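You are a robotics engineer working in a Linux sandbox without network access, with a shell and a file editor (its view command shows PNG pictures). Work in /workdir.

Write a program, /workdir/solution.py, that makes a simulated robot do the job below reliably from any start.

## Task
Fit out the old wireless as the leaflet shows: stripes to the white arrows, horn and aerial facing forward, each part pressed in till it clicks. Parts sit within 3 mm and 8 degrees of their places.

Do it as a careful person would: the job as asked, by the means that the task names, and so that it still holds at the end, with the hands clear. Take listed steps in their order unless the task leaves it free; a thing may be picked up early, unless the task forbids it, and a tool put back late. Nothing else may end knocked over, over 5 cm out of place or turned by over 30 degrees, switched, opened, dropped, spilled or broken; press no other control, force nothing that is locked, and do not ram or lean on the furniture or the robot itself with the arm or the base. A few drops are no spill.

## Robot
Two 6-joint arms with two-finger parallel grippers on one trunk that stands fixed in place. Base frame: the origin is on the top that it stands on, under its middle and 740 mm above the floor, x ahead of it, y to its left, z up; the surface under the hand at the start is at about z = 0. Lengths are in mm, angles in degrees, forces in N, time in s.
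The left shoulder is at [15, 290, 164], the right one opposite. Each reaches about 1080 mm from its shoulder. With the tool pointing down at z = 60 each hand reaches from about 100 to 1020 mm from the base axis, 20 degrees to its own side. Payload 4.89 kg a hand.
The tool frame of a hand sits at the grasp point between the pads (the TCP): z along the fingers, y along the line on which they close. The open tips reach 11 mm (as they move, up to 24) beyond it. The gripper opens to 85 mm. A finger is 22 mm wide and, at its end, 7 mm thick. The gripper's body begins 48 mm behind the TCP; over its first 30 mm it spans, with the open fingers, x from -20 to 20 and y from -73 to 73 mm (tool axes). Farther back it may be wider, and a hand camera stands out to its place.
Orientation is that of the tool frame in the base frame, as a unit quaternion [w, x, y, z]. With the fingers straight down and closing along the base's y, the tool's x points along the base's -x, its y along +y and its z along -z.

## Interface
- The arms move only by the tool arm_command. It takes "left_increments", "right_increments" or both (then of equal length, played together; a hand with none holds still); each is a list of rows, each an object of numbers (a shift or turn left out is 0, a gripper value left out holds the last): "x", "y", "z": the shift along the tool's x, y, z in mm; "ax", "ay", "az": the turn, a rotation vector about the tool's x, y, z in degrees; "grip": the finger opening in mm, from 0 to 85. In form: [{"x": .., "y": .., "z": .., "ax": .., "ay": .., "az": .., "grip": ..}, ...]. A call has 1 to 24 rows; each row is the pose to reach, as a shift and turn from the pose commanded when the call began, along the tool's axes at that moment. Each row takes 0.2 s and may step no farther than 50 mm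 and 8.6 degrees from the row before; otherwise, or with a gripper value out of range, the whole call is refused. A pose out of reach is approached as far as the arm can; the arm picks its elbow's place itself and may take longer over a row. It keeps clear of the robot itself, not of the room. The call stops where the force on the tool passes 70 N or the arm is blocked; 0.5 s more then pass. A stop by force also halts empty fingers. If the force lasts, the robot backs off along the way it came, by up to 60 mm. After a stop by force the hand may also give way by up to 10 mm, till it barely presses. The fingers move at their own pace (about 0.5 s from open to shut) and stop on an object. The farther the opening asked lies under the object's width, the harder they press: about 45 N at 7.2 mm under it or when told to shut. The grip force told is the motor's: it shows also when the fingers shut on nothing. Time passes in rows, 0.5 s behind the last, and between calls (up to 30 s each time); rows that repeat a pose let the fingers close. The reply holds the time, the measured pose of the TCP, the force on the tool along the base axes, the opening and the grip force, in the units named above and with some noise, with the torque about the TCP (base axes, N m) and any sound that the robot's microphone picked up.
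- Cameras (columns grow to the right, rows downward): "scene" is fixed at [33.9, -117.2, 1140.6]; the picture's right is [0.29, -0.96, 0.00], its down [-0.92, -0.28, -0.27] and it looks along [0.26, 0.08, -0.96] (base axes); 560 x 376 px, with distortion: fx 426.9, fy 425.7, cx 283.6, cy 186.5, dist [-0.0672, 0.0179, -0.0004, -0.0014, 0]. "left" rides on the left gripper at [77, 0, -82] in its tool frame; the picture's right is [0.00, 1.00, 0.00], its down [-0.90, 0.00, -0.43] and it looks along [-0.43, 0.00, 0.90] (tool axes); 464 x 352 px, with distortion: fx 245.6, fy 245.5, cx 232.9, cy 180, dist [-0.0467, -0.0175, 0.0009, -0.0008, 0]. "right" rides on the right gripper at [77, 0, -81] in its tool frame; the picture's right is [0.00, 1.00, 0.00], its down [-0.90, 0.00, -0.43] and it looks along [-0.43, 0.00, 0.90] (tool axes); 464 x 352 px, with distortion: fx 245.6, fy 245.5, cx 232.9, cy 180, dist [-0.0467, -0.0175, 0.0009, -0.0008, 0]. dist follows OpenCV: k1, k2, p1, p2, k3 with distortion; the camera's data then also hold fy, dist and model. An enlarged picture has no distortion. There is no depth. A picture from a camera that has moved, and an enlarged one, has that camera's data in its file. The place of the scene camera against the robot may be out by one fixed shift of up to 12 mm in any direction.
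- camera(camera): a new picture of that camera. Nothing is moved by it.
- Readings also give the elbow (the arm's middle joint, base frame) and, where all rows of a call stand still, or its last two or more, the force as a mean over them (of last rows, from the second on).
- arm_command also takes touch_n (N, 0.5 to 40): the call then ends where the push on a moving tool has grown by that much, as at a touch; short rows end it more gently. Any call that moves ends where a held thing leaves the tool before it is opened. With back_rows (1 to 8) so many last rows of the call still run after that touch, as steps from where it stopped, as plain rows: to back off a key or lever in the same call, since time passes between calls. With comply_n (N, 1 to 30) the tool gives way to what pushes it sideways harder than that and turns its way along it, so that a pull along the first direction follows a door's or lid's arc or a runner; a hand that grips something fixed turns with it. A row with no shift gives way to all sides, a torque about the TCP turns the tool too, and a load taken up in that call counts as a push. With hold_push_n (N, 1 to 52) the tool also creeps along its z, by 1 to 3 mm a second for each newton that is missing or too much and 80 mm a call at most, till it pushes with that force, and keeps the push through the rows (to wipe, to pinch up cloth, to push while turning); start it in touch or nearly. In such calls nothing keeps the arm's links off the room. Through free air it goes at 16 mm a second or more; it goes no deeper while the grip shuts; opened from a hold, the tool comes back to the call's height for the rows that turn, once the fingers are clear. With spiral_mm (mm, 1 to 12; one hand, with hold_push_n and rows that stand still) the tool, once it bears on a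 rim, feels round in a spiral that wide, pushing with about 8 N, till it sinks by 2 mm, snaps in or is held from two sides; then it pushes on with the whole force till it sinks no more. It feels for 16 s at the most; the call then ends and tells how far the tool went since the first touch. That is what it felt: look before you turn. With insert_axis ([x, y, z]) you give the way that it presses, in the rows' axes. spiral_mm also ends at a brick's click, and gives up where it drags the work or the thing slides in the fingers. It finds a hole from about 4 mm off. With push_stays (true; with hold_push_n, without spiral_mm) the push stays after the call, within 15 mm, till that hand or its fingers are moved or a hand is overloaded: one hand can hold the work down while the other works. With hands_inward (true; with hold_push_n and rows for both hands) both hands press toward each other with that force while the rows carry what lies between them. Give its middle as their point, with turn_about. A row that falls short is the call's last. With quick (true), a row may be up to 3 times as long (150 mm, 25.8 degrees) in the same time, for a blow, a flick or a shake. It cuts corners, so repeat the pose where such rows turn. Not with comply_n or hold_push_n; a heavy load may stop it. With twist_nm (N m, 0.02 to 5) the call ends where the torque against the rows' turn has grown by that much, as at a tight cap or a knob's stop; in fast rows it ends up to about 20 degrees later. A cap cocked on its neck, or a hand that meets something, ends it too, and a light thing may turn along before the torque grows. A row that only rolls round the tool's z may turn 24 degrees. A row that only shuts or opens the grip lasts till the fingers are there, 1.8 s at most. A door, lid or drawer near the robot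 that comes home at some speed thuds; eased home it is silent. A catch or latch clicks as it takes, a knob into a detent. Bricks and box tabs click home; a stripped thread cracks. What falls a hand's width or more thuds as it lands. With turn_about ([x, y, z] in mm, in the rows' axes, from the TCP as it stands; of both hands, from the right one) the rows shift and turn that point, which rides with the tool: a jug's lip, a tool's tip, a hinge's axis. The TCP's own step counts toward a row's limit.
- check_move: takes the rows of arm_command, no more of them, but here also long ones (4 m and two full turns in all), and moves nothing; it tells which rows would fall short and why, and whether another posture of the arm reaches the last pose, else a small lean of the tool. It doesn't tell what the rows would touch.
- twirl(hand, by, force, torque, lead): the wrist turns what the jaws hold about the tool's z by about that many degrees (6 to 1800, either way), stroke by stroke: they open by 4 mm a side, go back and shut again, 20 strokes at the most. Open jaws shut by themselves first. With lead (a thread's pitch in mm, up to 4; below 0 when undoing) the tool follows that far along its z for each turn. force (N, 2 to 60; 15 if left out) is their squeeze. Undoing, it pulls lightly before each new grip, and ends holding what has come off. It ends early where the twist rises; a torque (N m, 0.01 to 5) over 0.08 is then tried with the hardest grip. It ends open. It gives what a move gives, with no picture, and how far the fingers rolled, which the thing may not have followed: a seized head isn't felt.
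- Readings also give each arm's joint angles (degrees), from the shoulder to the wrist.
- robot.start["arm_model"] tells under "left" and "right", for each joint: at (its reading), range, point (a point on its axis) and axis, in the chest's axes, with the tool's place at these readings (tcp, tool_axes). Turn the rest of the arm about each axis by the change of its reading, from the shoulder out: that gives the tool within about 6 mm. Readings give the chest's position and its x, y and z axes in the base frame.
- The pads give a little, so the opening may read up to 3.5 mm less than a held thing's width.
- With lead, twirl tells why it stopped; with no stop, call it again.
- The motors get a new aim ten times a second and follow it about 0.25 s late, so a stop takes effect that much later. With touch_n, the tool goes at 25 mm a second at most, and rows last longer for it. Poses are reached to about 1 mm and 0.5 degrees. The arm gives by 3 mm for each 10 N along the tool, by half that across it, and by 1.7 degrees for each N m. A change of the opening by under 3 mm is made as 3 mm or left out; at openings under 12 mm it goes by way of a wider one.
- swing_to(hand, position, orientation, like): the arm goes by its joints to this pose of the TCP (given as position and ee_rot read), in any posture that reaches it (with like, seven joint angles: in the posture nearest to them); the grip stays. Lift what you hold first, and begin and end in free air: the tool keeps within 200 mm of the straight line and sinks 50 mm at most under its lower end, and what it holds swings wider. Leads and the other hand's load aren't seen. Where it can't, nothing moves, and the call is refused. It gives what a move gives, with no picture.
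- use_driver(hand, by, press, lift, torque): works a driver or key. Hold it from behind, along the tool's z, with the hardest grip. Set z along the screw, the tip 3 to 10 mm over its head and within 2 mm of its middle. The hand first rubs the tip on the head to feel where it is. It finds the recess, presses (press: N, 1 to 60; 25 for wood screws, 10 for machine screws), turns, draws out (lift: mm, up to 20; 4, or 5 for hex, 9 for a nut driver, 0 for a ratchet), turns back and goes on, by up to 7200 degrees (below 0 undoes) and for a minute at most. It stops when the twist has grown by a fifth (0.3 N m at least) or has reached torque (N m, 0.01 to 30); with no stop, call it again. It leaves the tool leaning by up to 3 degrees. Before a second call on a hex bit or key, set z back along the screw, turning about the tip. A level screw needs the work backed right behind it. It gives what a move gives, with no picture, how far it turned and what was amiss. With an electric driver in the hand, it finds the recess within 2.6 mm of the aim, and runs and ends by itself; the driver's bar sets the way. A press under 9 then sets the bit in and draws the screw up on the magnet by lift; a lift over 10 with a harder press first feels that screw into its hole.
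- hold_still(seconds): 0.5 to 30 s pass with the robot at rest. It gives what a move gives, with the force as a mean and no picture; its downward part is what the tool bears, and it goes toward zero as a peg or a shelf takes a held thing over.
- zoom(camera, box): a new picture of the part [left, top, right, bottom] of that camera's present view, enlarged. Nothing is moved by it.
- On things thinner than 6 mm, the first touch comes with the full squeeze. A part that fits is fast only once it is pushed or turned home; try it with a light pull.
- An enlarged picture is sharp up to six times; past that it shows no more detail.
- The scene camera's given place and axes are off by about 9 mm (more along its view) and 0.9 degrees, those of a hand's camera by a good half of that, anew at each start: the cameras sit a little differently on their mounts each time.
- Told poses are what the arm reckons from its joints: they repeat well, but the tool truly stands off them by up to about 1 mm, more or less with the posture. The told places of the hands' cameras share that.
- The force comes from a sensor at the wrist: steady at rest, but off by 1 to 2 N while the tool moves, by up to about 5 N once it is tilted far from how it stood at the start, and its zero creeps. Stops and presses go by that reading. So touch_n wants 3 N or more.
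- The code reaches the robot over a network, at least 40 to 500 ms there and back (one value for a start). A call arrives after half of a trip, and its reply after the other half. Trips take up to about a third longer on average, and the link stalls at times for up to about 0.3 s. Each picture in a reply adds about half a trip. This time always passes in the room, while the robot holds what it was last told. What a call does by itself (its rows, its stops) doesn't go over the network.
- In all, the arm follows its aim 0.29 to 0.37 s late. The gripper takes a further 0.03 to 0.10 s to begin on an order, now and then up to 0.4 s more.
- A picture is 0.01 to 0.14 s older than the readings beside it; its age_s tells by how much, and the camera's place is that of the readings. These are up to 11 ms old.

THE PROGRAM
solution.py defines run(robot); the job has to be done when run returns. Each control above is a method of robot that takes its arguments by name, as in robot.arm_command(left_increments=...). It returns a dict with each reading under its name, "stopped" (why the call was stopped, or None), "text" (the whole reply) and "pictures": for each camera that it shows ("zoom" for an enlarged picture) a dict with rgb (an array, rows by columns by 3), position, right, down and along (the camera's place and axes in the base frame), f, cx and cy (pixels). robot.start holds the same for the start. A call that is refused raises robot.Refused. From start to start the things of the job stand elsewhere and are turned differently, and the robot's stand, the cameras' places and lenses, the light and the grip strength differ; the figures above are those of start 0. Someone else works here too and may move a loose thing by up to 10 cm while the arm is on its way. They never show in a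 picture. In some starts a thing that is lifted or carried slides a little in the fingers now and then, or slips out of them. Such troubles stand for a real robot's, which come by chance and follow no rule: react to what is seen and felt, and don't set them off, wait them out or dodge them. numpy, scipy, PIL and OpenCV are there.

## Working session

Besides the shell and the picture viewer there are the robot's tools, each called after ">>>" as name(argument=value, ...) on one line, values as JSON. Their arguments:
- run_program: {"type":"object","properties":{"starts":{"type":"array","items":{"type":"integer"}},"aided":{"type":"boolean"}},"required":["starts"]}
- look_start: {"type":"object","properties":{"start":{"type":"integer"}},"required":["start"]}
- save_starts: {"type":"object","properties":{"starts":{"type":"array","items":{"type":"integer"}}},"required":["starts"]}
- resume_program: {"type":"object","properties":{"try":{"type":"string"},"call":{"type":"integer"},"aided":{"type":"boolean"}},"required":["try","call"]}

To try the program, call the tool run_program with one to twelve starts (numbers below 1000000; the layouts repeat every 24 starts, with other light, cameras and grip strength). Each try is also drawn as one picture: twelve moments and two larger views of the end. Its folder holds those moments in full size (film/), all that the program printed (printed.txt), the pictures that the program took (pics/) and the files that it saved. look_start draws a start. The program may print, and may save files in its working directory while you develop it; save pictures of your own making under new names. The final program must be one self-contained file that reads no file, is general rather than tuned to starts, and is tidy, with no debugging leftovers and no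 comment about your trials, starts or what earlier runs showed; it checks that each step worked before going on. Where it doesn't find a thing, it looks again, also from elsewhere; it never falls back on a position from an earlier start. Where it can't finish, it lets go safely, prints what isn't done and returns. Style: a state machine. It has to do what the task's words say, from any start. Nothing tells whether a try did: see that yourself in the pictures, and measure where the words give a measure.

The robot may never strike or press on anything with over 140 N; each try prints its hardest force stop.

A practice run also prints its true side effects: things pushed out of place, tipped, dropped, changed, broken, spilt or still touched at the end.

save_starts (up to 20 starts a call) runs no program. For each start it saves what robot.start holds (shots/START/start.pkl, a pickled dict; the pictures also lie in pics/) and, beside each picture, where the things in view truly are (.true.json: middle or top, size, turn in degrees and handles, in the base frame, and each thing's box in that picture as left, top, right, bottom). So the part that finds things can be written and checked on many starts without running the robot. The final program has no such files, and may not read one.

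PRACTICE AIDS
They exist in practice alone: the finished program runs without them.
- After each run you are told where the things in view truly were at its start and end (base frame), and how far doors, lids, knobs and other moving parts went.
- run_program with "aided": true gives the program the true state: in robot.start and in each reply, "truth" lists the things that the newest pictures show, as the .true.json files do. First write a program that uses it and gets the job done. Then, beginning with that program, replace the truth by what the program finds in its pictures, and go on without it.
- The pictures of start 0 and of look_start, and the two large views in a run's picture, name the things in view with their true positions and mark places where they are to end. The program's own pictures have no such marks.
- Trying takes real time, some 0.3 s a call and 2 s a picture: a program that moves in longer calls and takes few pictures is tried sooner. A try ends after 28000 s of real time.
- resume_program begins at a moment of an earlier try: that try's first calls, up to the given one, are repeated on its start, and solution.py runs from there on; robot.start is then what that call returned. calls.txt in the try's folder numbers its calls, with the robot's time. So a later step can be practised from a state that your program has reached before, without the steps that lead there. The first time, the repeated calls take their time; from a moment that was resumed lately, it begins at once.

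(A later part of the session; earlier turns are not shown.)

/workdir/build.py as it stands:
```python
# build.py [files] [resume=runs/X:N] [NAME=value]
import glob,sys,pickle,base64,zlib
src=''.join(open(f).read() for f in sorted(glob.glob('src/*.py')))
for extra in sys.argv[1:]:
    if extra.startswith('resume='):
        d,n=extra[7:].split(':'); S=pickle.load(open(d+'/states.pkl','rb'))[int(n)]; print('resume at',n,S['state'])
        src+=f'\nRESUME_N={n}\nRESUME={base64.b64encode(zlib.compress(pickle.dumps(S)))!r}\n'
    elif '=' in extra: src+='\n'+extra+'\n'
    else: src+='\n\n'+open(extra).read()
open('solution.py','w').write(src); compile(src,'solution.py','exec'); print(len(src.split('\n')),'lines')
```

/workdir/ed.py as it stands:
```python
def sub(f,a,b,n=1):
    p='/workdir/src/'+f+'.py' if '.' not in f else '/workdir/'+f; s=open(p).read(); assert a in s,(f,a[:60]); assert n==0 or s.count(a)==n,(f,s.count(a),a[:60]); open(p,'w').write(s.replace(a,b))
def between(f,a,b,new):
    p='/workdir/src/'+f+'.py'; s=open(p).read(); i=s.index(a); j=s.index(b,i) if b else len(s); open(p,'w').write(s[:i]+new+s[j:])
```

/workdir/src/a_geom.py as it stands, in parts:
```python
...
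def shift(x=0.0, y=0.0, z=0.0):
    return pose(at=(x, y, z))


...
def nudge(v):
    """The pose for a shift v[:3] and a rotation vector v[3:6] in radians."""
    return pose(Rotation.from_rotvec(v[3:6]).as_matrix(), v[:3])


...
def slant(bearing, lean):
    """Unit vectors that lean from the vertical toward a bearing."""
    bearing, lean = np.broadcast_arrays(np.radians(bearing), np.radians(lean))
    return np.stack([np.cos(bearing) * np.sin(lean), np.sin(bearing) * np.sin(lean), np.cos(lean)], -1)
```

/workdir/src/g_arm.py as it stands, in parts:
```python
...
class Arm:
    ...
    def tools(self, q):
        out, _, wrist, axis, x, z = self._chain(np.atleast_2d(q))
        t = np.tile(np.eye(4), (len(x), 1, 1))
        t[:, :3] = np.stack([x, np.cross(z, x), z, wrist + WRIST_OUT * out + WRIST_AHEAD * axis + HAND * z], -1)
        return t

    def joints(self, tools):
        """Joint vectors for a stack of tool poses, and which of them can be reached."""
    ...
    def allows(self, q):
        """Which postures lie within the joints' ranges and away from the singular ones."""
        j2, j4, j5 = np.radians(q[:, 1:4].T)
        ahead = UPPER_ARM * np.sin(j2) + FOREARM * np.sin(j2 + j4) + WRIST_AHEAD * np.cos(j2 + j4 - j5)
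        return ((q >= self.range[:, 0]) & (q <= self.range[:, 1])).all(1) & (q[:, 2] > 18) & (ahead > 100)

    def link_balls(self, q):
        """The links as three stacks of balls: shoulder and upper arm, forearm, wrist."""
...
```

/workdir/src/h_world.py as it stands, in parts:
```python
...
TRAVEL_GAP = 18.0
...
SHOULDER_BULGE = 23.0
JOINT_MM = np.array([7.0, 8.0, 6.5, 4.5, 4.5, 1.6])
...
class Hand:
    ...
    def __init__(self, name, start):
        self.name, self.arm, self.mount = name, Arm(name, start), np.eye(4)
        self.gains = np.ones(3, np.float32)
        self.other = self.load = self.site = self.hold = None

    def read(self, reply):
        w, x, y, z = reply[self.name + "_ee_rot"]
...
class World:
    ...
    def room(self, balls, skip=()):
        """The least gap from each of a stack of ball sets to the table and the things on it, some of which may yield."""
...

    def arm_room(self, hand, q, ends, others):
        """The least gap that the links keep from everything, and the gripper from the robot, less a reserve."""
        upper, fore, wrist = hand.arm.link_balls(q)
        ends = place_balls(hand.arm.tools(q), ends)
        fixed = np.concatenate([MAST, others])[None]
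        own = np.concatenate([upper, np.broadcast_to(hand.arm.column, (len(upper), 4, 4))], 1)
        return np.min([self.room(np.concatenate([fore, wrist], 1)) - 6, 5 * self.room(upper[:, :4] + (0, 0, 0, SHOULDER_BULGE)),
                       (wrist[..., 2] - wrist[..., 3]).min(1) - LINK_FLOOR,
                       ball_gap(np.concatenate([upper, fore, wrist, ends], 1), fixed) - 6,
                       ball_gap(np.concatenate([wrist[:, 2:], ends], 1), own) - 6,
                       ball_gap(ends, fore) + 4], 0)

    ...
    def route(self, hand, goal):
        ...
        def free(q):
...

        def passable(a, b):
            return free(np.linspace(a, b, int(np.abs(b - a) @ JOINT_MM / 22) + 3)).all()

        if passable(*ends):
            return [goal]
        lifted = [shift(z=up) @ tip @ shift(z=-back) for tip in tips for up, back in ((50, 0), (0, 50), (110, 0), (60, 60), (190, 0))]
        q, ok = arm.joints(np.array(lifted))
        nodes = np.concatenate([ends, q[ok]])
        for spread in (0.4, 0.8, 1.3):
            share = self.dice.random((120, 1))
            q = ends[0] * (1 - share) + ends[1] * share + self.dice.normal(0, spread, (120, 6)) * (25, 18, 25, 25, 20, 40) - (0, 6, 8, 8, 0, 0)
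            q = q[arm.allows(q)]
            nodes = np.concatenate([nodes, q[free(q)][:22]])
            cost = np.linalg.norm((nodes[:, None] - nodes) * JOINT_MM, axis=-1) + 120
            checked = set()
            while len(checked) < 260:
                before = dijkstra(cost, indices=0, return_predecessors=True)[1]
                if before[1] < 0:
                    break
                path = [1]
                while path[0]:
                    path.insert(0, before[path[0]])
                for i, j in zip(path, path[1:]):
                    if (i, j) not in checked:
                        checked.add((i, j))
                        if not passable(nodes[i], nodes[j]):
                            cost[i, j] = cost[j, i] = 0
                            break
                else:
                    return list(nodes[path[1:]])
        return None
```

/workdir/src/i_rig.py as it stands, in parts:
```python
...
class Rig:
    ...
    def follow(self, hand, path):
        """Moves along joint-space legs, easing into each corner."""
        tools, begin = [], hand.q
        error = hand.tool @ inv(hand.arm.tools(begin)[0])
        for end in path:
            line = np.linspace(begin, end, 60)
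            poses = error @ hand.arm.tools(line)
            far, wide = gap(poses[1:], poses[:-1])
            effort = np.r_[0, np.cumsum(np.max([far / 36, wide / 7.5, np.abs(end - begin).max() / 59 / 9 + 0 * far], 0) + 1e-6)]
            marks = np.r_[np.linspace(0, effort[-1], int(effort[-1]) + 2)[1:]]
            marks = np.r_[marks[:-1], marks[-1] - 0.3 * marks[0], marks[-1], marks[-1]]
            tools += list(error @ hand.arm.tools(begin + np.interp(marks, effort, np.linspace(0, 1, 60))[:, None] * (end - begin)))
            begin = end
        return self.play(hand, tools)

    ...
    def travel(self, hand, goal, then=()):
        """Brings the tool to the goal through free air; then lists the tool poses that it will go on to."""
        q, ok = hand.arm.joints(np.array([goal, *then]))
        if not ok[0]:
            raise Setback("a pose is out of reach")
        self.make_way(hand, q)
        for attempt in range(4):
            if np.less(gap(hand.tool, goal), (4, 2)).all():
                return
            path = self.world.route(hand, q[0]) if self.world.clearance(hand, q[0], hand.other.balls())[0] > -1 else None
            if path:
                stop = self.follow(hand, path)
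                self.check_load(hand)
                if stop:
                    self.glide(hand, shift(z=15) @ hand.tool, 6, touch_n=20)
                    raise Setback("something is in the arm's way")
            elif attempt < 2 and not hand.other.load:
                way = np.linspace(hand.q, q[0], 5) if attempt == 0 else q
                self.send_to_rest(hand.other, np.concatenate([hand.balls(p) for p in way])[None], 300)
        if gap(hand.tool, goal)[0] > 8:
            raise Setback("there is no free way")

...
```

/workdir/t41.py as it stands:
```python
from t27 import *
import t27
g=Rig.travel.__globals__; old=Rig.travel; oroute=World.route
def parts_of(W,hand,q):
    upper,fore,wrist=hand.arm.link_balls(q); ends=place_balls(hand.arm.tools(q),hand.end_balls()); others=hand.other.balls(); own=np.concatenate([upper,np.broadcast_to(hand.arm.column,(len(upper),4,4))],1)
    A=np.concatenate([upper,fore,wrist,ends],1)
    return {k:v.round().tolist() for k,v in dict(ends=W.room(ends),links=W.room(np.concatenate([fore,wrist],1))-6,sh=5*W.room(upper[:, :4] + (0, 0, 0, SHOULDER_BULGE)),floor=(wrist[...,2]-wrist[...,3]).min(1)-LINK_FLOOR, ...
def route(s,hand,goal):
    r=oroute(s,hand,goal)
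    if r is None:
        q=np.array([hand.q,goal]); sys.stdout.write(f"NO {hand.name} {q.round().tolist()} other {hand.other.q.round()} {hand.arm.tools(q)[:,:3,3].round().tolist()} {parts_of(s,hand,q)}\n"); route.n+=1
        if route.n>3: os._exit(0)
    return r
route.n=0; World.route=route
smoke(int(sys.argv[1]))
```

```bash
cd /workdir; export OMP_NUM_THREADS=1 OPENBLAS_NUM_THREADS=1; cat > x1.py <<'EOF'
from ed import *
sub('h_world','''    def arm_room(''','''    def shoulder_room(self, hand, j1):
        """The gap, five times over, that the low shoulder keeps at these angles; negative if it can't swing there."""
        grid = hand.q[0] + 3.0 * np.arange(-80, 81)
        gaps = 5 * self.room(hand.arm.link_balls(np.c_[grid, np.zeros((len(grid), 5))])[0][:, :4] + (0, 0, 0, SHOULDER_BULGE))
        tight = gaps < min(gaps[80] - 2, TRAVEL_GAP + 2)
        barred = np.r_[np.cumsum(tight[80::-1])[:0:-1], np.cumsum(tight[80:])] > 1
        return np.interp(j1, grid, np.where(barred, -9, gaps))

    def arm_room(''')
sub('h_world','5 * self.room(upper[:, :4] + (0, 0, 0, SHOULDER_BULGE)),','self.shoulder_room(hand, q[:, 0]),')
EOF
python x1.py; cat >> t41.py <<'EOF'
EOF
sed -i 's/if route.n>3: os._exit(0)/if route.n==2:\n            for up in (20,50,80,110,150,190):\n                qq,ok=hand.arm.joints(shift(z=up)@hand.tool); sys.stdout.write(f"{up} {ok} {qq.round()} {parts_of(s,hand,qq)}\\n")\n            sys.stdout.write(str(parts_of(s,hand,np.linspace(qq[0],goal,9)))); os._exit(0)/' t41.py; (python -u t41.py 1 > a.txt 2>&1 & python -u t41.py 7 > b.txt 2>&1; wait); cat a.txt; echo; cat b.txt | cut -c1-900
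```

```text
NO left [[47.0, 20.0, 89.0, 110.0, 90.0, -1.0], [66.0, 48.0, 60.0, 107.0, 90.0, 131.0]] other [ 10. -30.  90.  60.  90.  39.] [[384.0, -121.0, 189.0], [259.0, -354.0, 94.0]] {'ends': [22.0, 29.0], 'links': [24.0, 24.0], 'sh': [150.0, 150.0], 'floor': [245.0, 150.0], 'mast': [179.0, 66.0], 'other': [86.0, 65.0], 'own': [257.0, 257.0], 'fore': [135.0, 135.0]}

NO right [[71.0, 65.0, 25.0, 85.0, 91.0, 167.0], [35.0, 36.0, 61.0, 47.0, 86.0, -135.0]] other [ 60. -30.  90.  60.  90. 120.] [[219.0, 431.0, 96.0], [400.0, 0.0, 230.0]] {'ends': [30.0, 30.0], 'links': [24.0, 24.0], 'sh': [150.0, 150.0], 'floor': [151.0, 216.0], 'mast': [16.0, 189.0], 'other': [12.0, 210.0], 'own': [256.0, 262.0], 'fore': [127.0, 113.0]}
NO right [[73.0, 35.0, 100.0, 169.0, 91.0, 64.0], [52.0, 7.0, 124.0, 167.0, 127.0, -140.0]] other [ 60. -30.  90.  60.  90. 120.] [[159.0, 323.0, 89.0], [400.0, -0.0, 230.0]] {'ends': [10.0, 25.0], 'links': [24.0, 24.0], 'sh': [150.0, 150.0], 'floor': [80.0, 172.0], 'mast': [72.0, 139.0], 'other': [24.0, 137.0], 'own': [272.0, 202.0], 'fore': [131.0, 92.0]}
20 [ True] [[ 73.  33. 100. 167.  91.  64.]] {'ends': [-1.0], 'links': [24.0], 'sh': [150.0], 'floor': [100.0], 'mast': [76.0], 'other': [25.0], 'own': [272.0], 'fore': [131.0]}
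50 [ True] [[ 73.  30.  98. 163.  91.  64.]] {'ends': [-2.0], 'links': [24.0], 'sh': [150.0], 'floor': [130.0], 'mast': [81.0], 'other': [27.0], 'own': [271.0], 'fore': [132.0]}
80 [ True] [[ 73.  28.  97. 159.  91.  64.]] {'ends': [2.0], 'links': [24.0], 'sh': [150.0], 'floor': [160.0], 'mast': [87.0], 'other': [33.0], 'own': [269.0], 'fore': [133.0]}
110 [ True] [[ 73.  26.  95. 155.  91.  64.]] {'ends': [8.0], 'links': [24.0], 'sh': [150.0], 'floor': [190.0], 'mast': [93.0], 'other': [9.0], 'own': [268.0], 'fore': [134.0]}
150 [ True] [[ 73.  23.  93. 150.  91.  64.]] {'ends': [30.0], 'links': [24.0], 'sh': [150.0], 'floor': [230.0], 'mast': [101.0], 'other': [-12.0], 'own': [266.0], 'fore': [135.0]}
190 [ True] [[ 73.  21.  89. 144.  91.  64.]] {'ends': [30.0], 'links': [24.0], 'sh': [150.0], 'floor': [270.0], 'mast': [109.0], 'other': [-34.0], 'own': [265.0], 'fore': [136.0]}
{'ends': [30.0, 30.0, 30.0, 30.0, 30.0, 30.0, 30.0, 30.0, 25.0], 'links': [24.0, 24.0, 24.0, 24.0, 24.0, 24.0, 24.0, 24.0, 24.0], 'sh': [150.0, 150.0, 150.0, 150.0, 150.0, 150.0, 150.0, 150.0, 150.0], 'floor': [270.0, 258.0, 245.0, 233.0, 221.0, 208.0, 196.0, 184.0, 172.0], 'mast': [109.0, 111.0, 113.0, 116.0, 120.0, 124.0, 129.0, 133.0, 139.0], 'other': [-34.0, -17.0, -4.0, 17.0, 41.0, 65.0, 89.0, 113.0, 137.0], 'own': [265.0, 266.0, 267.0, 262.0, 255.0, 244.0, 233.0, 217.0, 202.0], 'fore': [136.0, 131.0, 126.0, 121.0, 107.0, 100.0, 104.0, 98.0, 92.0]}
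```

```bash
cd /workdir; export OMP_NUM_THREADS=1 OPENBLAS_NUM_THREADS=1; cat > x1.py <<'EOF'
from ed import *
between('h_world','        def passable(a, b):','            cost = np.linalg.norm','''        def passable(a, b):
            line = np.linspace(a, b, int(np.abs(b - a) @ JOINT_MM / 22) + 3)
            return len(line) < 12 and free(line).all() or len(line) >= 12 and free(line[1::5]).all() and free(line).all()

        def escapes(end, tip):
            """A few free postures near one end of the way that can be reached from it at once."""
            ways = slant(self.dice.uniform(0, 360, 60), self.dice.uniform(0, 85, 60)) * self.dice.uniform(40, 200, (60, 1))
            q, ok = arm.joints(np.array([shift(*way) @ tip @ nudge(np.r_[0, 0, 0, self.dice.normal(0, 0.12, 3)]) for way in ways]))
            return np.reshape([posture for posture in q[ok][free(q[ok])][:14] if passable(end, posture)][:5], (-1, 6))

        if passable(*ends):
            return [goal]
        lifted = [shift(z=up) @ tip @ shift(z=-back) for tip in tips for up, back in ((50, 0), (0, 50), (110, 0), (60, 60), (190, 0))]
        q, ok = arm.joints(np.array(lifted))
        nodes = np.concatenate([ends, q[ok], np.reshape(hand.trail, (-1, 6))])
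        nodes = np.concatenate([ends, nodes[2:][free(nodes[2:])]])
        for spread in (0.4, 0.8, 1.3):
            share = self.dice.random((120, 1))
            q = ends[0] * (1 - share) + ends[1] * share + self.dice.normal(0, spread, (120, 6)) * (25, 18, 25, 25, 20, 40) - (0, 6, 8, 8, 0, 0)
            q = q[arm.allows(q)]
            nodes = np.concatenate([nodes, q[free(q)][:22], *(map(escapes, ends, tips) if spread > 0.4 else ())])
''')
sub('h_world','''            return len(line) < 12 and free(line).all() or len(line) >= 12 and free(line[1::5]).all() and free(line).all()
''','''            return (len(line) < 12 or free(line[1::5]).all()) and free(line).all()
''')
sub('h_world','''        self.other = self.load = self.site = self.hold = None
''','''        self.other = self.load = self.site = self.hold = None
        self.trail = []
''')
sub('i_rig','''        tools, begin = [], hand.q
''','''        tools, begin = [], hand.q
        hand.trail = [*hand.trail, begin, *path][-6:]
''')
sub('i_rig','''                way = np.linspace(hand.q, q[0], 5) if attempt == 0 else q
''','''                ends = np.array([hand.q, q[0]])
                lifted, ok = hand.arm.joints(shift(z=130) @ hand.arm.tools(ends))
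                way = np.concatenate([np.linspace(*ends, 5), lifted[ok]]) if attempt == 0 else ends
''')
sub('h_world','''            cost = np.linalg.norm((nodes[:, None] - nodes) * JOINT_MM, axis=-1) + 120
            checked = set()
            while len(checked) < 260:
''','''            cost = np.linalg.norm((nodes[:, None] - nodes) * JOINT_MM, axis=-1) + 120
            for i, j in barred:
                cost[i, j] = cost[j, i] = 0
            while len(checked) < 500 * spread:
''')
sub('h_world','''                            cost[i, j] = cost[j, i] = 0
                            break''','''                            cost[i, j] = cost[j, i] = 0
                            barred.append((i, j))
                            break''')
sub('h_world','''        for spread in (0.4, 0.8, 1.3):
''','''        checked, barred = set(), []
        for spread in (0.4, 0.8, 1.3):
''')
EOF
python x1.py; sed -i 's/if route.n==2:/if route.n==6:/' t41.py; sed -i 's/^smoke(int(sys.argv\[1\]))/sys.stdout.write(smoke(int(sys.argv[1])))/' t41.py; (timeout 560 python -u t41.py 1 > a.txt 2>&1 & timeout 560 python -u t41.py 7 > b.txt 2>&1; wait); cat a.txt| cut -c1-400; echo; cat b.txt | cut -c1-400
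```

```text
== 1 sim 704 calls 252 cpu 94              
small knob@546/79 
horn@602/81 
aerial@652/91 !The wireless is fitted out.

NO right [[73.0, 35.0, 100.0, 169.0, 91.0, 64.0], [52.0, 7.0, 124.0, 167.0, 127.0, -140.0]] other [ 60. -30.  90.  60.  90. 120.] [[159.0, 323.0, 89.0], [400.0, -0.0, 230.0]] {'ends': [10.0, 25.0], 'links': [24.0, 24.0], 'sh': [150.0, 150.0], 'floor': [80.0, 172.0], 'mast': [72.0, 139.0], 'other': [24.0, 137.0], 'own': [272.0, 202.0], 'fore': [131.0, 92.0]}
NO right [[73.0, 35.0, 100.0, 169.0, 91.0, 64.0], [52.0, 7.0, 124.0, 167.0, 127.0, -140.0]] other [ 60. -15.  50.  35.  90. 120.] [[159.0, 323.0, 89.0], [400.0, -0.0, 230.0]] {'ends': [10.0, 25.0], 'links': [24.0, 24.0], 'sh': [150.0, 150.0], 'floor': [80.0, 172.0], 'mast': [72.0, 139.0], 'other': [24.0, 249.0], 'own': [272.0, 202.0], 'fore': [131.0, 92.0]}
NO right [[73.0, 35.0, 100.0, 169.0, 91.0, 64.0], [52.0, 7.0, 124.0, 167.0, 127.0, -140.0]] other [ 60. -15.  50.  35.  90. 120.] [[159.0, 323.0, 89.0], [400.0, -0.0, 230.0]] {'ends': [10.0, 25.0], 'links': [24.0, 24.0], 'sh': [150.0, 150.0], 'floor': [80.0, 172.0], 'mast': [72.0, 139.0], 'other': [24.0, 249.0], 'own': [272.0, 202.0], 'fore': [131.0, 92.0]}
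NO right [[73.0, 35.0, 100.0, 169.0, 91.0, 64.0], [52.0, 7.0, 124.0, 167.0, 127.0, -140.0]] other [ 60. -15.  50.  35.  90. 120.] [[159.0, 323.0, 89.0], [400.0, -0.0, 230.0]] {'ends': [10.0, 25.0], 'links': [24.0, 24.0], 'sh': [150.0, 150.0], 'floor': [80.0, 172.0], 'mast': [72.0, 139.0], 'other': [24.0, 249.0], 'own': [272.0, 202.0], 'fore': [131.0, 92.0]}
== 7 sim 761 calls 275 cpu 102      
output valve@211/38 push hand_over !output valve: there is no free way         
horn@648/91 hand_over 
aerial@708/99 !The wireless is fitted out.
```

```bash
cd /workdir; python build.py rec.py
```

```text
2516 lines
```

>>> run_program(starts=[0,1,2,3,4,5,6,7,8,9,10,11], aided=true)

```text
start 0: the program ran to its end; ended at 2588 s after 1001 calls; force stops 0; side effects: tsf horn is still touched; picture: runs/016_start0/film.png
truly, at the start (base frame, mm): wireless set middle [353.0, 71.0, 47.0], turned 81.0 degrees; radio valve middle [478.0, 288.0, 22.0], turned 59.0 degrees; radio valve middle [388.0, 437.0, 27.0], turned -26.0 degrees; radio valve middle [232.0, 433.0, 27.0], turned 101.0 degrees; output valve middle [302.0, 401.0, 27.0], turned -39.0 degrees; plug-in coil middle [395.0, -142.0, 20.0], turned 22.0 degrees; plug-in coil middle [330.0, -325.0, 55.0], turned -90.0 degrees; plug-in coil middle [330.0, -175.0, 58.0], turned -90.0 degrees; small knob middle [290.0, -236.0, 23.0], turned -3.0 degrees; large tuning knob middle [181.0, -324.0, 20.0], turned 120.0 degrees; small knob middle [218.0, -160.0, 23.0], turned -106.0 degrees; loudspeaker horn middle [345.0, 306.0, 34.0], turned -89.0 degrees; frame aerial middle [430.0, -250.0, 110.0], turned -70.0 degrees; blue t-shirt middle [602.0, 96.0, 32.0], its own corners (two of the hem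, then the upper outer ends) [[681.0, 100.0, 1.0], [609.0, 92.0, 1.0], [553.0, 194.0, 1.0], [657.0, 19.0, 1.0]], the middle of its top edge [518.0, 118.0, 5.0], 20% lying open; leaflet middle [596.0, -266.0, 133.0], turned -88.0 degrees; coil board middle [330.0, -250.0, 18.0], turned -90.0 degrees
truly, at the end (base frame, mm): wireless set middle [353.0, 71.0, 47.0], turned 81.0 degrees; radio valve middle [292.0, 54.0, 109.0], turned 80.0 degrees; radio valve middle [300.0, 106.0, 109.0], turned 81.0 degrees; radio valve middle [283.0, 3.0, 109.0], turned 80.0 degrees; output valve middle [308.0, 157.0, 109.0], turned 81.0 degrees; plug-in coil middle [339.0, -18.0, 97.0], turned -99.0 degrees; plug-in coil middle [353.0, 71.0, 101.0], turned 80.0 degrees; plug-in coil middle [367.0, 160.0, 105.0], turned -100.0 degrees; small knob middle [394.0, -37.0, 83.0], turned 81.0 degrees; large tuning knob middle [410.0, 62.0, 83.0], turned 81.0 degrees; small knob middle [426.0, 161.0, 83.0], turned 80.0 degrees; loudspeaker horn middle [192.0, -166.0, 430.0], turned -7.0 degrees; frame aerial middle [430.0, -250.0, 110.0], turned -70.0 degrees
cpu 324 sim 2588.3 calls 1001 setbacks [1, 2, 6, 0, 0, 0, 0, 0, 0, 0, 11, 0] fitted 10

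start 1: the program ran to its end; ended at 1922 s after 739 calls; force stops 0; side effects: none; picture: runs/016_start1/film.png
truly, at the start (base frame, mm): wireless set middle [329.0, -40.0, 47.0], turned -92.0 degrees; radio valve middle [430.0, 240.0, 63.0], turned -65.0 degrees; output valve middle [244.0, 326.0, 27.0], turned 158.0 degrees; plug-in coil middle [251.0, -370.0, 20.0], turned -25.0 degrees; plug-in coil middle [317.0, -431.0, 55.0], turned -93.0 degrees; plug-in coil middle [323.0, -281.0, 58.0], turned -93.0 degrees; small knob middle [234.0, -277.0, 23.0], turned -123.0 degrees; large tuning knob middle [181.0, -354.0, 23.0], turned 96.0 degrees; small knob middle [409.0, -274.0, 23.0], turned 162.0 degrees; loudspeaker horn middle [180.0, 234.0, 50.0], turned -153.0 degrees; frame aerial middle [420.0, -361.0, 110.0], turned -73.0 degrees; blue t-shirt middle [602.0, -5.0, 32.0], its own corners (two of the hem, then the upper outer ends) [[681.0, 0.0, 1.0], [609.0, -9.0, 1.0], [553.0, 94.0, 1.0], [657.0, -81.0, 1.0]], the middle of its top edge [518.0, 18.0, 5.0], 20% lying open; leaflet middle [596.0, -367.0, 133.0], turned -91.0 degrees; coil board middle [320.0, -356.0, 18.0], turned -93.0 degrees
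truly, at the end (base frame, mm): wireless set middle [329.0, -40.0, 47.0], turned -93.0 degrees; radio valve middle [386.0, -69.0, 109.0], turned -94.0 degrees; radio valve middle [391.0, 35.0, 109.0], turned -92.0 degrees; radio valve middle [389.0, -17.0, 109.0], turned -93.0 degrees; output valve middle [384.0, -121.0, 109.0], turned -92.0 degrees; plug-in coil middle [333.0, 50.0, 97.0], turned -94.0 degrees; plug-in coil middle [329.0, -40.0, 101.0], turned -93.0 degrees; plug-in coil middle [325.0, -130.0, 105.0], turned -92.0 degrees; small knob middle [267.0, -138.0, 83.0], turned -91.0 degrees; large tuning knob middle [271.0, -38.0, 83.0], turned -91.0 degrees; small knob middle [276.0, 62.0, 83.0], turned -93.0 degrees; loudspeaker horn middle [405.0, 94.0, 159.0], turned -92.0 degrees; frame aerial middle [381.0, -181.0, 168.0], turned 87.0 degrees
cpu 281 sim 1921.9 calls 739 setbacks [0, 1, 2, 2, 2, 0, 0, 0, 0, 0, 0, 0] fitted 12

start 2: the program ran to its end; ended at 1659 s after 621 calls; force stops 0; side effects: none; picture: runs/016_start2/film.png
truly, at the start (base frame, mm): wireless set middle [318.0, 63.0, 47.0], turned -89.0 degrees; radio valve middle [296.0, 455.0, 27.0], turned -163.0 degrees; radio valve middle [402.0, 451.0, 27.0], turned -29.0 degrees; radio valve middle [506.0, 322.0, 21.0], turned -46.0 degrees; output valve middle [503.0, 445.0, 16.0], turned 1.0 degrees; plug-in coil middle [330.0, -250.0, 51.0], turned -90.0 degrees; plug-in coil middle [330.0, -325.0, 55.0], turned -90.0 degrees; plug-in coil middle [330.0, -175.0, 58.0], turned -90.0 degrees; small knob middle [389.0, -147.0, 23.0], turned -155.0 degrees; large tuning knob middle [180.0, -279.0, 19.0], turned 158.0 degrees; small knob middle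 [201.0, -185.0, 23.0], turned 34.0 degrees; loudspeaker horn middle [275.0, 370.0, 51.0], turned -160.0 degrees; frame aerial middle [430.0, -250.0, 110.0], turned -70.0 degrees; blue t-shirt middle [602.0, 96.0, 32.0], its own corners (two of the hem, then the upper outer ends) [[681.0, 100.0, 1.0], [609.0, 92.0, 1.0], [553.0, 194.0, 1.0], [657.0, 19.0, 1.0]], the middle of its top edge [518.0, 118.0, 5.0], 20% lying open; leaflet middle [590.0, -266.0, 133.0], turned -89.0 degrees; coil board middle [330.0, -250.0, 18.0], turned -90.0 degrees
truly, at the end (base frame, mm): wireless set middle [315.0, 62.0, 47.0], turned -88.0 degrees; radio valve middle [370.0, 141.0, 109.0], turned -88.0 degrees; radio valve middle [374.0, 37.0, 109.0], turned -87.0 degrees; radio valve middle [372.0, 90.0, 109.0], turned -88.0 degrees; output valve middle [376.0, -14.0, 109.0], turned -87.0 degrees; plug-in coil middle [312.0, 151.0, 97.0], turned 91.0 degrees; plug-in coil middle [315.0, 62.0, 101.0], turned -89.0 degrees; plug-in coil middle [318.0, -28.0, 105.0], turned -87.0 degrees; small knob middle [261.0, -40.0, 83.0], turned -87.0 degrees; large tuning knob middle [257.0, 59.0, 83.0], turned -88.0 degrees; small knob middle [254.0, 159.0, 83.0], turned -89.0 degrees; loudspeaker horn middle [380.0, 202.0, 159.0], turned -86.0 degrees; frame aerial middle [378.0, -74.0, 168.0], turned -87.0 degrees
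cpu 264 sim 1658.9 calls 621 setbacks [0, 0, 0, 1, 0, 0, 0, 0, 0, 0, 0, 0] fitted 12

start 3: the program did not end by itself; ended at 214 s after 87 calls; force stops 0; side effects: none; picture: runs/016_start3/film.png
truly, at the start (base frame, mm): wireless set middle [297.0, 58.0, 47.0], turned 10.0 degrees; radio valve middle [419.0, 253.0, 23.0], turned 144.0 degrees; radio valve middle [332.0, 317.0, 28.0], turned -10.0 degrees; radio valve middle [445.0, 416.0, 63.0], turned -82.0 degrees; output valve middle [260.0, 461.0, 27.0], turned -146.0 degrees; plug-in coil middle [288.0, -215.0, 20.0], turned 170.0 degrees; plug-in coil middle [315.0, -332.0, 55.0], turned -99.0 degrees; plug-in coil middle [338.0, -184.0, 58.0], turned -99.0 degrees; small knob middle [208.0, -215.0, 23.0], turned 175.0 degrees; large tuning knob middle [267.0, -319.0, 23.0], turned 88.0 degrees; small knob middle [433.0, -147.0, 18.0], turned 6.0 degrees; loudspeaker horn middle [198.0, 329.0, 51.0], turned -146.0 degrees; frame aerial middle [425.0, -273.0, 110.0], turned -79.0 degrees; leaflet middle [600.0, -265.0, 133.0], turned -90.0 degrees; blue t-shirt middle [602.0, 96.0, 32.0], its own corners (two of the hem, then the upper outer ends) [[681.0, 100.0, 1.0], [609.0, 92.0, 1.0], [553.0, 194.0, 1.0], [657.0, 19.0, 1.0]], the middle of its top edge [518.0, 118.0, 5.0], 20% lying open; coil board middle [326.0, -258.0, 18.0], turned -99.0 degrees
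truly, at the end (base frame, mm): wireless set middle [297.0, 58.0, 47.0], turned 10.0 degrees; radio valve middle [419.0, 253.0, 23.0], turned 144.0 degrees; radio valve middle [332.0, 317.0, 28.0], turned -10.0 degrees; radio valve middle [445.0, 416.0, 63.0], turned -82.0 degrees; output valve middle [260.0, 461.0, 27.0], turned -146.0 degrees; plug-in coil middle [288.0, -215.0, 20.0], turned 170.0 degrees; plug-in coil middle [315.0, -332.0, 55.0], turned -99.0 degrees; plug-in coil middle [338.0, -184.0, 58.0], turned -99.0 degrees; small knob middle [208.0, -215.0, 23.0], turned 175.0 degrees; large tuning knob middle [267.0, -319.0, 23.0], turned 88.0 degrees; small knob middle [433.0, -147.0, 18.0], turned 6.0 degrees; loudspeaker horn middle [198.0, 329.0, 51.0], turned -146.0 degrees; frame aerial middle [425.0, -273.0, 110.0], turned -79.0 degrees; coil board middle [326.0, -258.0, 18.0], turned -99.0 degrees; leaflet middle [600.0, -265.0, 133.0], turned -90.0 degrees; valve board middle [344.0, 380.0, 18.0], turned -92.0 degrees

start 4: the program ran to its end; ended at 1934 s after 668 calls; force stops 0; side effects: none; picture: runs/016_start4/film.png
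truly, at the start (base frame, mm): wireless set middle [268.0, 85.0, 47.0], turned 166.0 degrees; radio valve middle [575.0, 338.0, 16.0], turned -47.0 degrees; radio valve middle [228.0, 446.0, 27.0], turned 168.0 degrees; radio valve middle [300.0, 425.0, 27.0], turned -53.0 degrees; output valve middle [446.0, 462.0, 27.0], turned 57.0 degrees; plug-in coil middle [445.0, -128.0, 20.0], turned 79.0 degrees; plug-in coil middle [337.0, -316.0, 55.0], turned -90.0 degrees; plug-in coil middle [336.0, -166.0, 58.0], turned -90.0 degrees; small knob middle [388.0, -104.0, 11.0], turned -39.0 degrees; large tuning knob middle [188.0, -326.0, 20.0], turned -80.0 degrees; small knob middle [263.0, -292.0, 23.0], turned -66.0 degrees; loudspeaker horn middle [188.0, 342.0, 51.0], turned -164.0 degrees; frame aerial middle [436.0, -240.0, 110.0], turned -70.0 degrees; leaflet middle [600.0, -265.0, 133.0], turned -90.0 degrees; blue t-shirt middle [602.0, 96.0, 32.0], its own corners (two of the hem, then the upper outer ends) [[681.0, 100.0, 1.0], [609.0, 92.0, 1.0], [553.0, 194.0, 1.0], [657.0, 19.0, 1.0]], the middle of its top edge [518.0, 118.0, 5.0], 20% lying open; coil board middle [336.0, -241.0, 18.0], turned -90.0 degrees
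truly, at the end (base frame, mm): wireless set middle [268.0, 85.0, 47.0], turned 166.0 degrees; radio valve middle [280.0, 23.0, 109.0], turned 166.0 degrees; radio valve middle [229.0, 35.0, 109.0], turned 166.0 degrees; radio valve middle [330.0, 10.0, 109.0], turned 166.0 degrees; output valve middle [179.0, 48.0, 109.0], turned 166.0 degrees; plug-in coil middle [356.0, 64.0, 97.0], turned -15.0 degrees; plug-in coil middle [268.0, 85.0, 101.0], turned -13.0 degrees; plug-in coil middle [181.0, 107.0, 105.0], turned 166.0 degrees; small knob middle [185.0, 166.0, 83.0], turned 167.0 degrees; large tuning knob middle [282.0, 142.0, 83.0], turned 165.0 degrees; small knob middle [379.0, 118.0, 83.0], turned 169.0 degrees; loudspeaker horn middle [385.0, -16.0, 159.0], turned 166.0 degrees; frame aerial middle [120.0, 62.0, 168.0], turned 166.0 degrees
cpu 225 sim 1934.3 calls 668 setbacks [0, 1, 0, 0, 0, 0, 0, 0, 0, 0, 0, 0] fitted 12

start 5: the program ran to its end; ended at 2943 s after 884 calls; force stops 0; side effects: none; picture: runs/016_start5/film.png
truly, at the start (base frame, mm): wireless set middle [293.0, -42.0, 47.0], turned 90.0 degrees; radio valve middle [319.0, 270.0, 60.0], turned 8.0 degrees; radio valve middle [355.0, 363.0, 27.0], turned 128.0 degrees; radio valve middle [254.0, 339.0, 27.0], turned 152.0 degrees; output valve middle [325.0, 199.0, 27.0], turned -149.0 degrees; plug-in coil middle [279.0, -270.0, 20.0], turned 77.0 degrees; plug-in coil middle [325.0, -427.0, 55.0], turned -93.0 degrees; plug-in coil middle [332.0, -277.0, 58.0], turned -93.0 degrees; small knob middle [430.0, -253.0, 23.0], turned -109.0 degrees; large tuning knob middle [275.0, -432.0, 23.0], turned 8.0 degrees; small knob middle [265.0, -364.0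, 23.0], turned -83.0 degrees; loudspeaker horn middle [182.0, 234.0, 46.0], turned -177.0 degrees; frame aerial middle [428.0, -357.0, 110.0], turned -73.0 degrees; blue t-shirt middle [602.0, -4.0, 32.0], its own corners (two of the hem, then the upper outer ends) [[681.0, 0.0, 1.0], [609.0, -8.0, 1.0], [553.0, 94.0, 1.0], [657.0, -81.0, 1.0]], the middle of its top edge [518.0, 18.0, 5.0], 20% lying open; leaflet middle [600.0, -365.0, 133.0], turned -90.0 degrees; coil board middle [328.0, -352.0, 18.0], turned -93.0 degrees
truly, at the end (base frame, mm): wireless set middle [293.0, -42.0, 47.0], turned 90.0 degrees; radio valve middle [319.0, 270.0, 60.0], turned 8.0 degrees; radio valve middle [355.0, 363.0, 27.0], turned 128.0 degrees; radio valve middle [254.0, 339.0, 27.0], turned 152.0 degrees; output valve middle [325.0, 199.0, 27.0], turned -149.0 degrees; plug-in coil middle [279.0, -270.0, 20.0], turned 77.0 degrees; plug-in coil middle [325.0, -427.0, 55.0], turned -93.0 degrees; plug-in coil middle [332.0, -277.0, 58.0], turned -93.0 degrees; small knob middle [430.0, -253.0, 23.0], turned -109.0 degrees; large tuning knob middle [275.0, -432.0, 23.0], turned 8.0 degrees; small knob middle [265.0, -364.0, 23.0], turned -83.0 degrees; loudspeaker horn middle [182.0, 234.0, 46.0], turned -177.0 degrees; frame aerial middle [428.0, -357.0, 110.0], turned -73.0 degrees; leaflet middle [600.0, -365.0, 133.0], turned -90.0 degrees
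cpu 1031 sim 2943.3 calls 884 setbacks [0, 0, 0, 0, 0, 0, 0, 0, 0, 0, 0, 0] fitted 0

start 6: the program did not end by itself; ended at 161 s after 87 calls; force stops 0; side effects: none; picture: runs/016_start6/film.png
truly, at the start (base frame, mm): wireless set middle [262.0, 64.0, 47.0], turned -28.0 degrees; radio valve middle [545.0, 244.0, 16.0], turned -11.0 degrees; radio valve middle [273.0, 427.0, 27.0], turned -14.0 degrees; radio valve middle [450.0, 464.0, 27.0], turned 64.0 degrees; output valve middle [313.0, 430.0, 27.0], turned 165.0 degrees; plug-in coil middle [254.0, -298.0, 20.0], turned 150.0 degrees; plug-in coil middle [332.0, -323.0, 55.0], turned -91.0 degrees; plug-in coil middle [334.0, -173.0, 58.0], turned -91.0 degrees; large tuning knob middle [197.0, -370.0, 20.0], turned 115.0 degrees; small knob middle [273.0, -173.0, 23.0], turned -13.0 degrees; loudspeaker horn middle [246.0, 357.0, 51.0], turned -134.0 degrees; frame aerial middle [433.0, -250.0, 110.0], turned -71.0 degrees; blue t-shirt middle [602.0, 96.0, 32.0], its own corners (two of the hem, then the upper outer ends) [[681.0, 100.0, 1.0], [609.0, 92.0, 1.0], [554.0, 193.0, 1.0], [657.0, 19.0, 1.0]], the middle of its top edge [518.0, 118.0, 5.0], 20% lying open; leaflet middle [597.0, -252.0, 133.0], turned -91.0 degrees
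truly, at the end (base frame, mm): wireless set middle [262.0, 64.0, 47.0], turned -28.0 degrees; radio valve middle [545.0, 244.0, 16.0], turned -11.0 degrees; radio valve middle [273.0, 427.0, 27.0], turned -14.0 degrees; radio valve middle [450.0, 464.0, 27.0], turned 64.0 degrees; output valve middle [313.0, 430.0, 27.0], turned 165.0 degrees; plug-in coil middle [254.0, -298.0, 20.0], turned 150.0 degrees; plug-in coil middle [332.0, -323.0, 55.0], turned -91.0 degrees; plug-in coil middle [334.0, -173.0, 58.0], turned -91.0 degrees; small knob middle [209.0, -164.0, 23.0], turned 107.0 degrees; large tuning knob middle [197.0, -370.0, 20.0], turned 115.0 degrees; small knob middle [273.0, -173.0, 23.0], turned -13.0 degrees; loudspeaker horn middle [246.0, 357.0, 51.0], turned -134.0 degrees; frame aerial middle [433.0, -250.0, 110.0], turned -71.0 degrees; coil board middle [333.0, -248.0, 18.0], turned -91.0 degrees; leaflet middle [597.0, -252.0, 133.0], turned -91.0 degrees

start 7: the program ran to its end; ended at 1545 s after 529 calls; force stops 0; side effects: none; picture: runs/016_start7/film.png
truly, at the start (base frame, mm): wireless set middle [266.0, 54.0, 47.0], turned -176.0 degrees; radio valve middle [513.0, 352.0, 16.0], turned -1.0 degrees; radio valve middle [217.0, 418.0, 27.0], turned 124.0 degrees; radio valve middle [436.0, 404.0, 63.0], turned -81.0 degrees; output valve middle [175.0, 332.0, 21.0], turned -95.0 degrees; plug-in coil middle [449.0, -168.0, 20.0], turned 10.0 degrees; plug-in coil middle [330.0, -325.0, 55.0], turned -90.0 degrees; plug-in coil middle [330.0, -175.0, 58.0], turned -90.0 degrees; small knob middle [200.0, -182.0, 23.0], turned -171.0 degrees; large tuning knob middle [180.0, -331.0, 19.0], turned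 107.0 degrees; small knob middle [321.0, -95.0, 11.0], turned -38.0 degrees; loudspeaker horn middle [253.0, 310.0, 101.0], turned -131.0 degrees; frame aerial middle [430.0, -250.0, 110.0], turned -70.0 degrees; blue t-shirt middle [602.0, 96.0, 32.0], its own corners (two of the hem, then the upper outer ends) [[681.0, 100.0, 1.0], [609.0, 92.0, 1.0], [553.0, 194.0, 1.0], [657.0, 19.0, 1.0]], the middle of its top edge [518.0, 118.0, 5.0], 20% lying open; leaflet middle [604.0, -250.0, 133.0], turned -89.0 degrees
truly, at the end (base frame, mm): wireless set middle [266.0, 54.0, 47.0], turned -176.0 degrees; radio valve middle [506.0, 239.0, 16.0], turned -126.0 degrees; radio valve middle [217.0, 418.0, 27.0], turned 124.0 degrees; radio valve middle [348.0, 2.0, 109.0], turned -176.0 degrees; output valve middle [175.0, 332.0, 21.0], turned -95.0 degrees; plug-in coil middle [449.0, -168.0, 20.0], turned 10.0 degrees; plug-in coil middle [330.0, -325.0, 55.0], turned -90.0 degrees; plug-in coil middle [330.0, -175.0, 58.0], turned -90.0 degrees; small knob middle [200.0, -182.0, 23.0], turned -171.0 degrees; large tuning knob middle [180.0, -331.0, 19.0], turned 107.0 degrees; small knob middle [321.0, -95.0, 11.0], turned -38.0 degrees; loudspeaker horn middle [253.0, 310.0, 101.0], turned -131.0 degrees; frame aerial middle [430.0, -250.0, 110.0], turned -70.0 degrees
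cpu 222 sim 1545.3 calls 529 setbacks [10, 0, 1, 0, 0, 0, 0, 0, 0, 0, 0, 0] fitted 1

start 8: the program ran to its end; ended at 1688 s after 677 calls; force stops 0; side effects: none; picture: runs/016_start8/film.png
truly, at the start (base frame, mm): wireless set middle [266.0, -10.0, 47.0], turned -7.0 degrees; radio valve middle [616.0, 188.0, 16.0], turned -5.0 degrees; radio valve middle [399.0, 346.0, 28.0], turned -119.0 degrees; radio valve middle [284.0, 309.0, 27.0], turned -21.0 degrees; output valve middle [441.0, 240.0, 41.0], turned 79.0 degrees; plug-in coil middle [330.0, -350.0, 51.0], turned -90.0 degrees; plug-in coil middle [330.0, -425.0, 55.0], turned -90.0 degrees; plug-in coil middle [330.0, -275.0, 58.0], turned -90.0 degrees; small knob middle [242.0, -250.0, 23.0], turned 48.0 degrees; large tuning knob middle [195.0, -421.0, 23.0], turned -163.0 degrees; small knob middle [211.0, -345.0, 23.0], turned 77.0 degrees; loudspeaker horn middle [169.0, 281.0, 41.0], turned 135.0 degrees; frame aerial middle [430.0, -350.0, 110.0], turned -70.0 degrees; leaflet middle [600.0, -365.0, 133.0], turned -90.0 degrees; blue t-shirt middle [602.0, -4.0, 32.0], its own corners (two of the hem, then the upper outer ends) [[681.0, 0.0, 1.0], [609.0, -8.0, 1.0], [553.0, 94.0, 1.0], [657.0, -81.0, 1.0]], the middle of its top edge [518.0, 18.0, 5.0], 20% lying open; coil board middle [330.0, -350.0, 18.0], turned -90.0 degrees
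truly, at the end (base frame, mm): wireless set middle [266.0, -10.0, 47.0], turned -7.0 degrees; radio valve middle [299.0, 45.0, 109.0], turned -9.0 degrees; radio valve middle [195.0, 57.0, 109.0], turned -7.0 degrees; radio valve middle [247.0, 51.0, 109.0], turned -7.0 degrees; output valve middle [351.0, 39.0, 109.0], turned -6.0 degrees; plug-in coil middle [177.0, 0.0, 97.0], turned 174.0 degrees; plug-in coil middle [266.0, -10.0, 101.0], turned -8.0 degrees; plug-in coil middle [356.0, -21.0, 105.0], turned -8.0 degrees; small knob middle [359.0, -79.0, 83.0], turned -9.0 degrees; large tuning knob middle [195.0, -421.0, 23.0], turned -163.0 degrees; small knob middle [160.0, -56.0, 83.0], turned -6.0 degrees; loudspeaker horn middle [169.0, 281.0, 41.0], turned 135.0 degrees; frame aerial middle [430.0, -350.0, 110.0], turned -70.0 degrees
cpu 201 sim 1688.2 calls 677 setbacks [1, 0, 0, 0, 0, 0, 0, 10, 0, 0, 0, 0] fitted 9

start 9: the program ran to its end; ended at 1601 s after 658 calls; force stops 0; side effects: none; picture: runs/016_start9/film.png
truly, at the start (base frame, mm): wireless set middle [274.0, 57.0, 47.0], turned -6.0 degrees; radio valve middle [378.0, 378.0, 41.0], turned -90.0 degrees; radio valve middle [310.0, 451.0, 27.0], turned -85.0 degrees; output valve middle [413.0, 437.0, 28.0], turned -10.0 degrees; plug-in coil middle [416.0, -149.0, 20.0], turned -161.0 degrees; plug-in coil middle [330.0, -325.0, 55.0], turned -90.0 degrees; plug-in coil middle [330.0, -175.0, 58.0], turned -90.0 degrees; small knob middle [207.0, -191.0, 23.0], turned 174.0 degrees; large tuning knob middle [270.0, -329.0, 23.0], turned -64.0 degrees; small knob middle [276.0, -226.0, 23.0], turned 45.0 degrees; frame aerial middle [430.0, -250.0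, 110.0], turned -70.0 degrees; leaflet middle [592.0, -246.0, 133.0], turned -89.0 degrees; blue t-shirt middle [602.0, 95.0, 32.0], its own corners (two of the hem, then the upper outer ends) [[681.0, 100.0, 1.0], [609.0, 91.0, 1.0], [553.0, 194.0, 1.0], [657.0, 19.0, 1.0]], the middle of its top edge [518.0, 118.0, 5.0], 20% lying open; coil board middle [330.0, -250.0, 18.0], turned -90.0 degrees
truly, at the end (base frame, mm): wireless set middle [274.0, 57.0, 47.0], turned -6.0 degrees; radio valve middle [254.0, 117.0, 109.0], turned -6.0 degrees; radio valve middle [203.0, 123.0, 109.0], turned -7.0 degrees; radio valve middle [306.0, 111.0, 109.0], turned -8.0 degrees; output valve middle [358.0, 105.0, 109.0], turned -7.0 degrees; plug-in coil middle [184.0, 67.0, 97.0], turned 173.0 degrees; plug-in coil middle [274.0, 57.0, 101.0], turned -7.0 degrees; plug-in coil middle [363.0, 47.0, 105.0], turned -6.0 degrees; small knob middle [366.0, -12.0, 83.0], turned -5.0 degrees; large tuning knob middle [267.0, -1.0, 83.0], turned -6.0 degrees; small knob middle [168.0, 10.0, 83.0], turned -6.0 degrees; loudspeaker horn middle [145.0, 142.0, 159.0], turned -7.0 degrees; frame aerial middle [417.0, 99.0, 168.0], turned -6.0 degrees
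cpu 202 sim 1600.6 calls 658 setbacks [0, 0, 0, 0, 0, 0, 0, 0, 0, 0, 0, 1] fitted 12

start 10: the program did not end by itself; ended at 160 s after 72 calls; force stops 0; side effects: none; picture: runs/016_start10/film.png
truly, at the start (base frame, mm): wireless set middle [324.0, 60.0, 47.0], turned -93.0 degrees; radio valve middle [397.0, 312.0, 28.0], turned -29.0 degrees; radio valve middle [388.0, 457.0, 28.0], turned 147.0 degrees; radio valve middle [296.0, 245.0, 16.0], turned 87.0 degrees; output valve middle [534.0, 283.0, 16.0], turned 137.0 degrees; plug-in coil middle [330.0, -250.0, 51.0], turned -90.0 degrees; plug-in coil middle [330.0, -325.0, 55.0], turned -90.0 degrees; plug-in coil middle [330.0, -175.0, 58.0], turned -90.0 degrees; small knob middle [217.0, -164.0, 23.0], turned 63.0 degrees; large tuning knob middle [262.0, -374.0, 20.0], turned -11.0 degrees; small knob middle [277.0, -262.0, 23.0], turned -51.0 degrees; loudspeaker horn middle [258.0, 448.0, 51.0], turned 169.0 degrees; frame aerial middle [430.0, -250.0, 110.0], turned -70.0 degrees; leaflet middle [598.0, -223.0, 133.0], turned -91.0 degrees; coil board middle [330.0, -250.0, 18.0], turned -90.0 degrees; blue t-shirt middle [602.0, 96.0, 32.0], its own corners (two of the hem, then the upper outer ends) [[681.0, 100.0, 1.0], [609.0, 92.0, 1.0], [553.0, 194.0, 1.0], [657.0, 19.0, 1.0]], the middle of its top edge [518.0, 118.0, 5.0], 20% lying open
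truly, at the end (base frame, mm): wireless set middle [324.0, 60.0, 47.0], turned -93.0 degrees; radio valve middle [397.0, 312.0, 28.0], turned -29.0 degrees; radio valve middle [388.0, 457.0, 28.0], turned 147.0 degrees; radio valve middle [296.0, 245.0, 16.0], turned 87.0 degrees; output valve middle [534.0, 283.0, 16.0], turned 137.0 degrees; plug-in coil middle [330.0, -250.0, 51.0], turned -90.0 degrees; plug-in coil middle [330.0, -325.0, 55.0], turned -90.0 degrees; plug-in coil middle [330.0, -175.0, 58.0], turned -90.0 degrees; small knob middle [217.0, -164.0, 23.0], turned 63.0 degrees; large tuning knob middle [262.0, -374.0, 20.0], turned -11.0 degrees; small knob middle [277.0, -262.0, 23.0], turned -51.0 degrees; loudspeaker horn middle [258.0, 448.0, 51.0], turned 169.0 degrees; frame aerial middle [430.0, -250.0, 110.0], turned -70.0 degrees; leaflet middle [598.0, -223.0, 133.0], turned -91.0 degrees; coil board middle [330.0, -250.0, 18.0], turned -90.0 degrees; blue t-shirt middle [602.0, 96.0, 32.0], its own corners (two of the hem, then the upper outer ends) [[681.0, 100.0, 1.0], [609.0, 92.0, 1.0], [553.0, 194.0, 1.0], [657.0, 19.0, 1.0]], the middle of its top edge [518.0, 118.0, 5.0], 20% lying open

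start 11: the program ran to its end; ended at 1907 s after 704 calls; force stops 0; side effects: none; picture: runs/016_start11/film.png
truly, at the start (base frame, mm): wireless set middle [283.0, 20.0, 47.0], turned 3.0 degrees; radio valve middle [499.0, 348.0, 15.0], turned -15.0 degrees; radio valve middle [355.0, 370.0, 63.0], turned -110.0 degrees; radio valve middle [295.0, 299.0, 27.0], turned 123.0 degrees; output valve middle [536.0, 218.0, 16.0], turned 150.0 degrees; plug-in coil middle [278.0, -359.0, 20.0], turned -50.0 degrees; plug-in coil middle [330.0, -375.0, 55.0], turned -90.0 degrees; plug-in coil middle [330.0, -225.0, 58.0], turned -90.0 degrees; small knob middle [273.0, -198.0, 23.0], turned 46.0 degrees; large tuning knob middle [197.0, -362.0, 23.0], turned 157.0 degrees; small knob middle [240.0, -300.0, 23.0], turned -90.0 degrees; loudspeaker horn middle [236.0, 381.0, 51.0], turned 8.0 degrees; frame aerial middle [430.0, -300.0, 110.0], turned -70.0 degrees; leaflet middle [605.0, -333.0, 133.0], turned -90.0 degrees; blue t-shirt middle [602.0, 46.0, 32.0], its own corners (two of the hem, then the upper outer ends) [[681.0, 50.0, 1.0], [609.0, 42.0, 1.0], [553.0, 144.0, 1.0], [657.0, -31.0, 1.0]], the middle of its top edge [518.0, 68.0, 5.0], 20% lying open; coil board middle [330.0, -300.0, 18.0], turned -90.0 degrees
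truly, at the end (base frame, mm): wireless set middle [283.0, 19.0, 47.0], turned 3.0 degrees; radio valve middle [254.0, 76.0, 109.0], turned 2.0 degrees; radio valve middle [306.0, 79.0, 109.0], turned 4.0 degrees; radio valve middle [202.0, 74.0, 109.0], turned 2.0 degrees; output valve middle [358.0, 81.0, 109.0], turned 3.0 degrees; plug-in coil middle [193.0, 15.0, 97.0], turned 2.0 degrees; plug-in coil middle [283.0, 19.0, 101.0], turned 2.0 degrees; plug-in coil middle [373.0, 24.0, 105.0], turned 1.0 degrees; small knob middle [186.0, -43.0, 83.0], turned 2.0 degrees; large tuning knob middle [286.0, -38.0, 83.0], turned 3.0 degrees; small knob middle [385.0, -34.0, 83.0], turned 1.0 degrees; loudspeaker horn middle [142.0, 83.0, 159.0], turned 3.0 degrees; frame aerial middle [418.0, 84.0, 168.0], turned 3.0 degrees
cpu 243 sim 1906.9 calls 704 setbacks [0, 0, 1, 1, 0, 0, 0, 0, 0, 0, 1, 0] fitted 12
```

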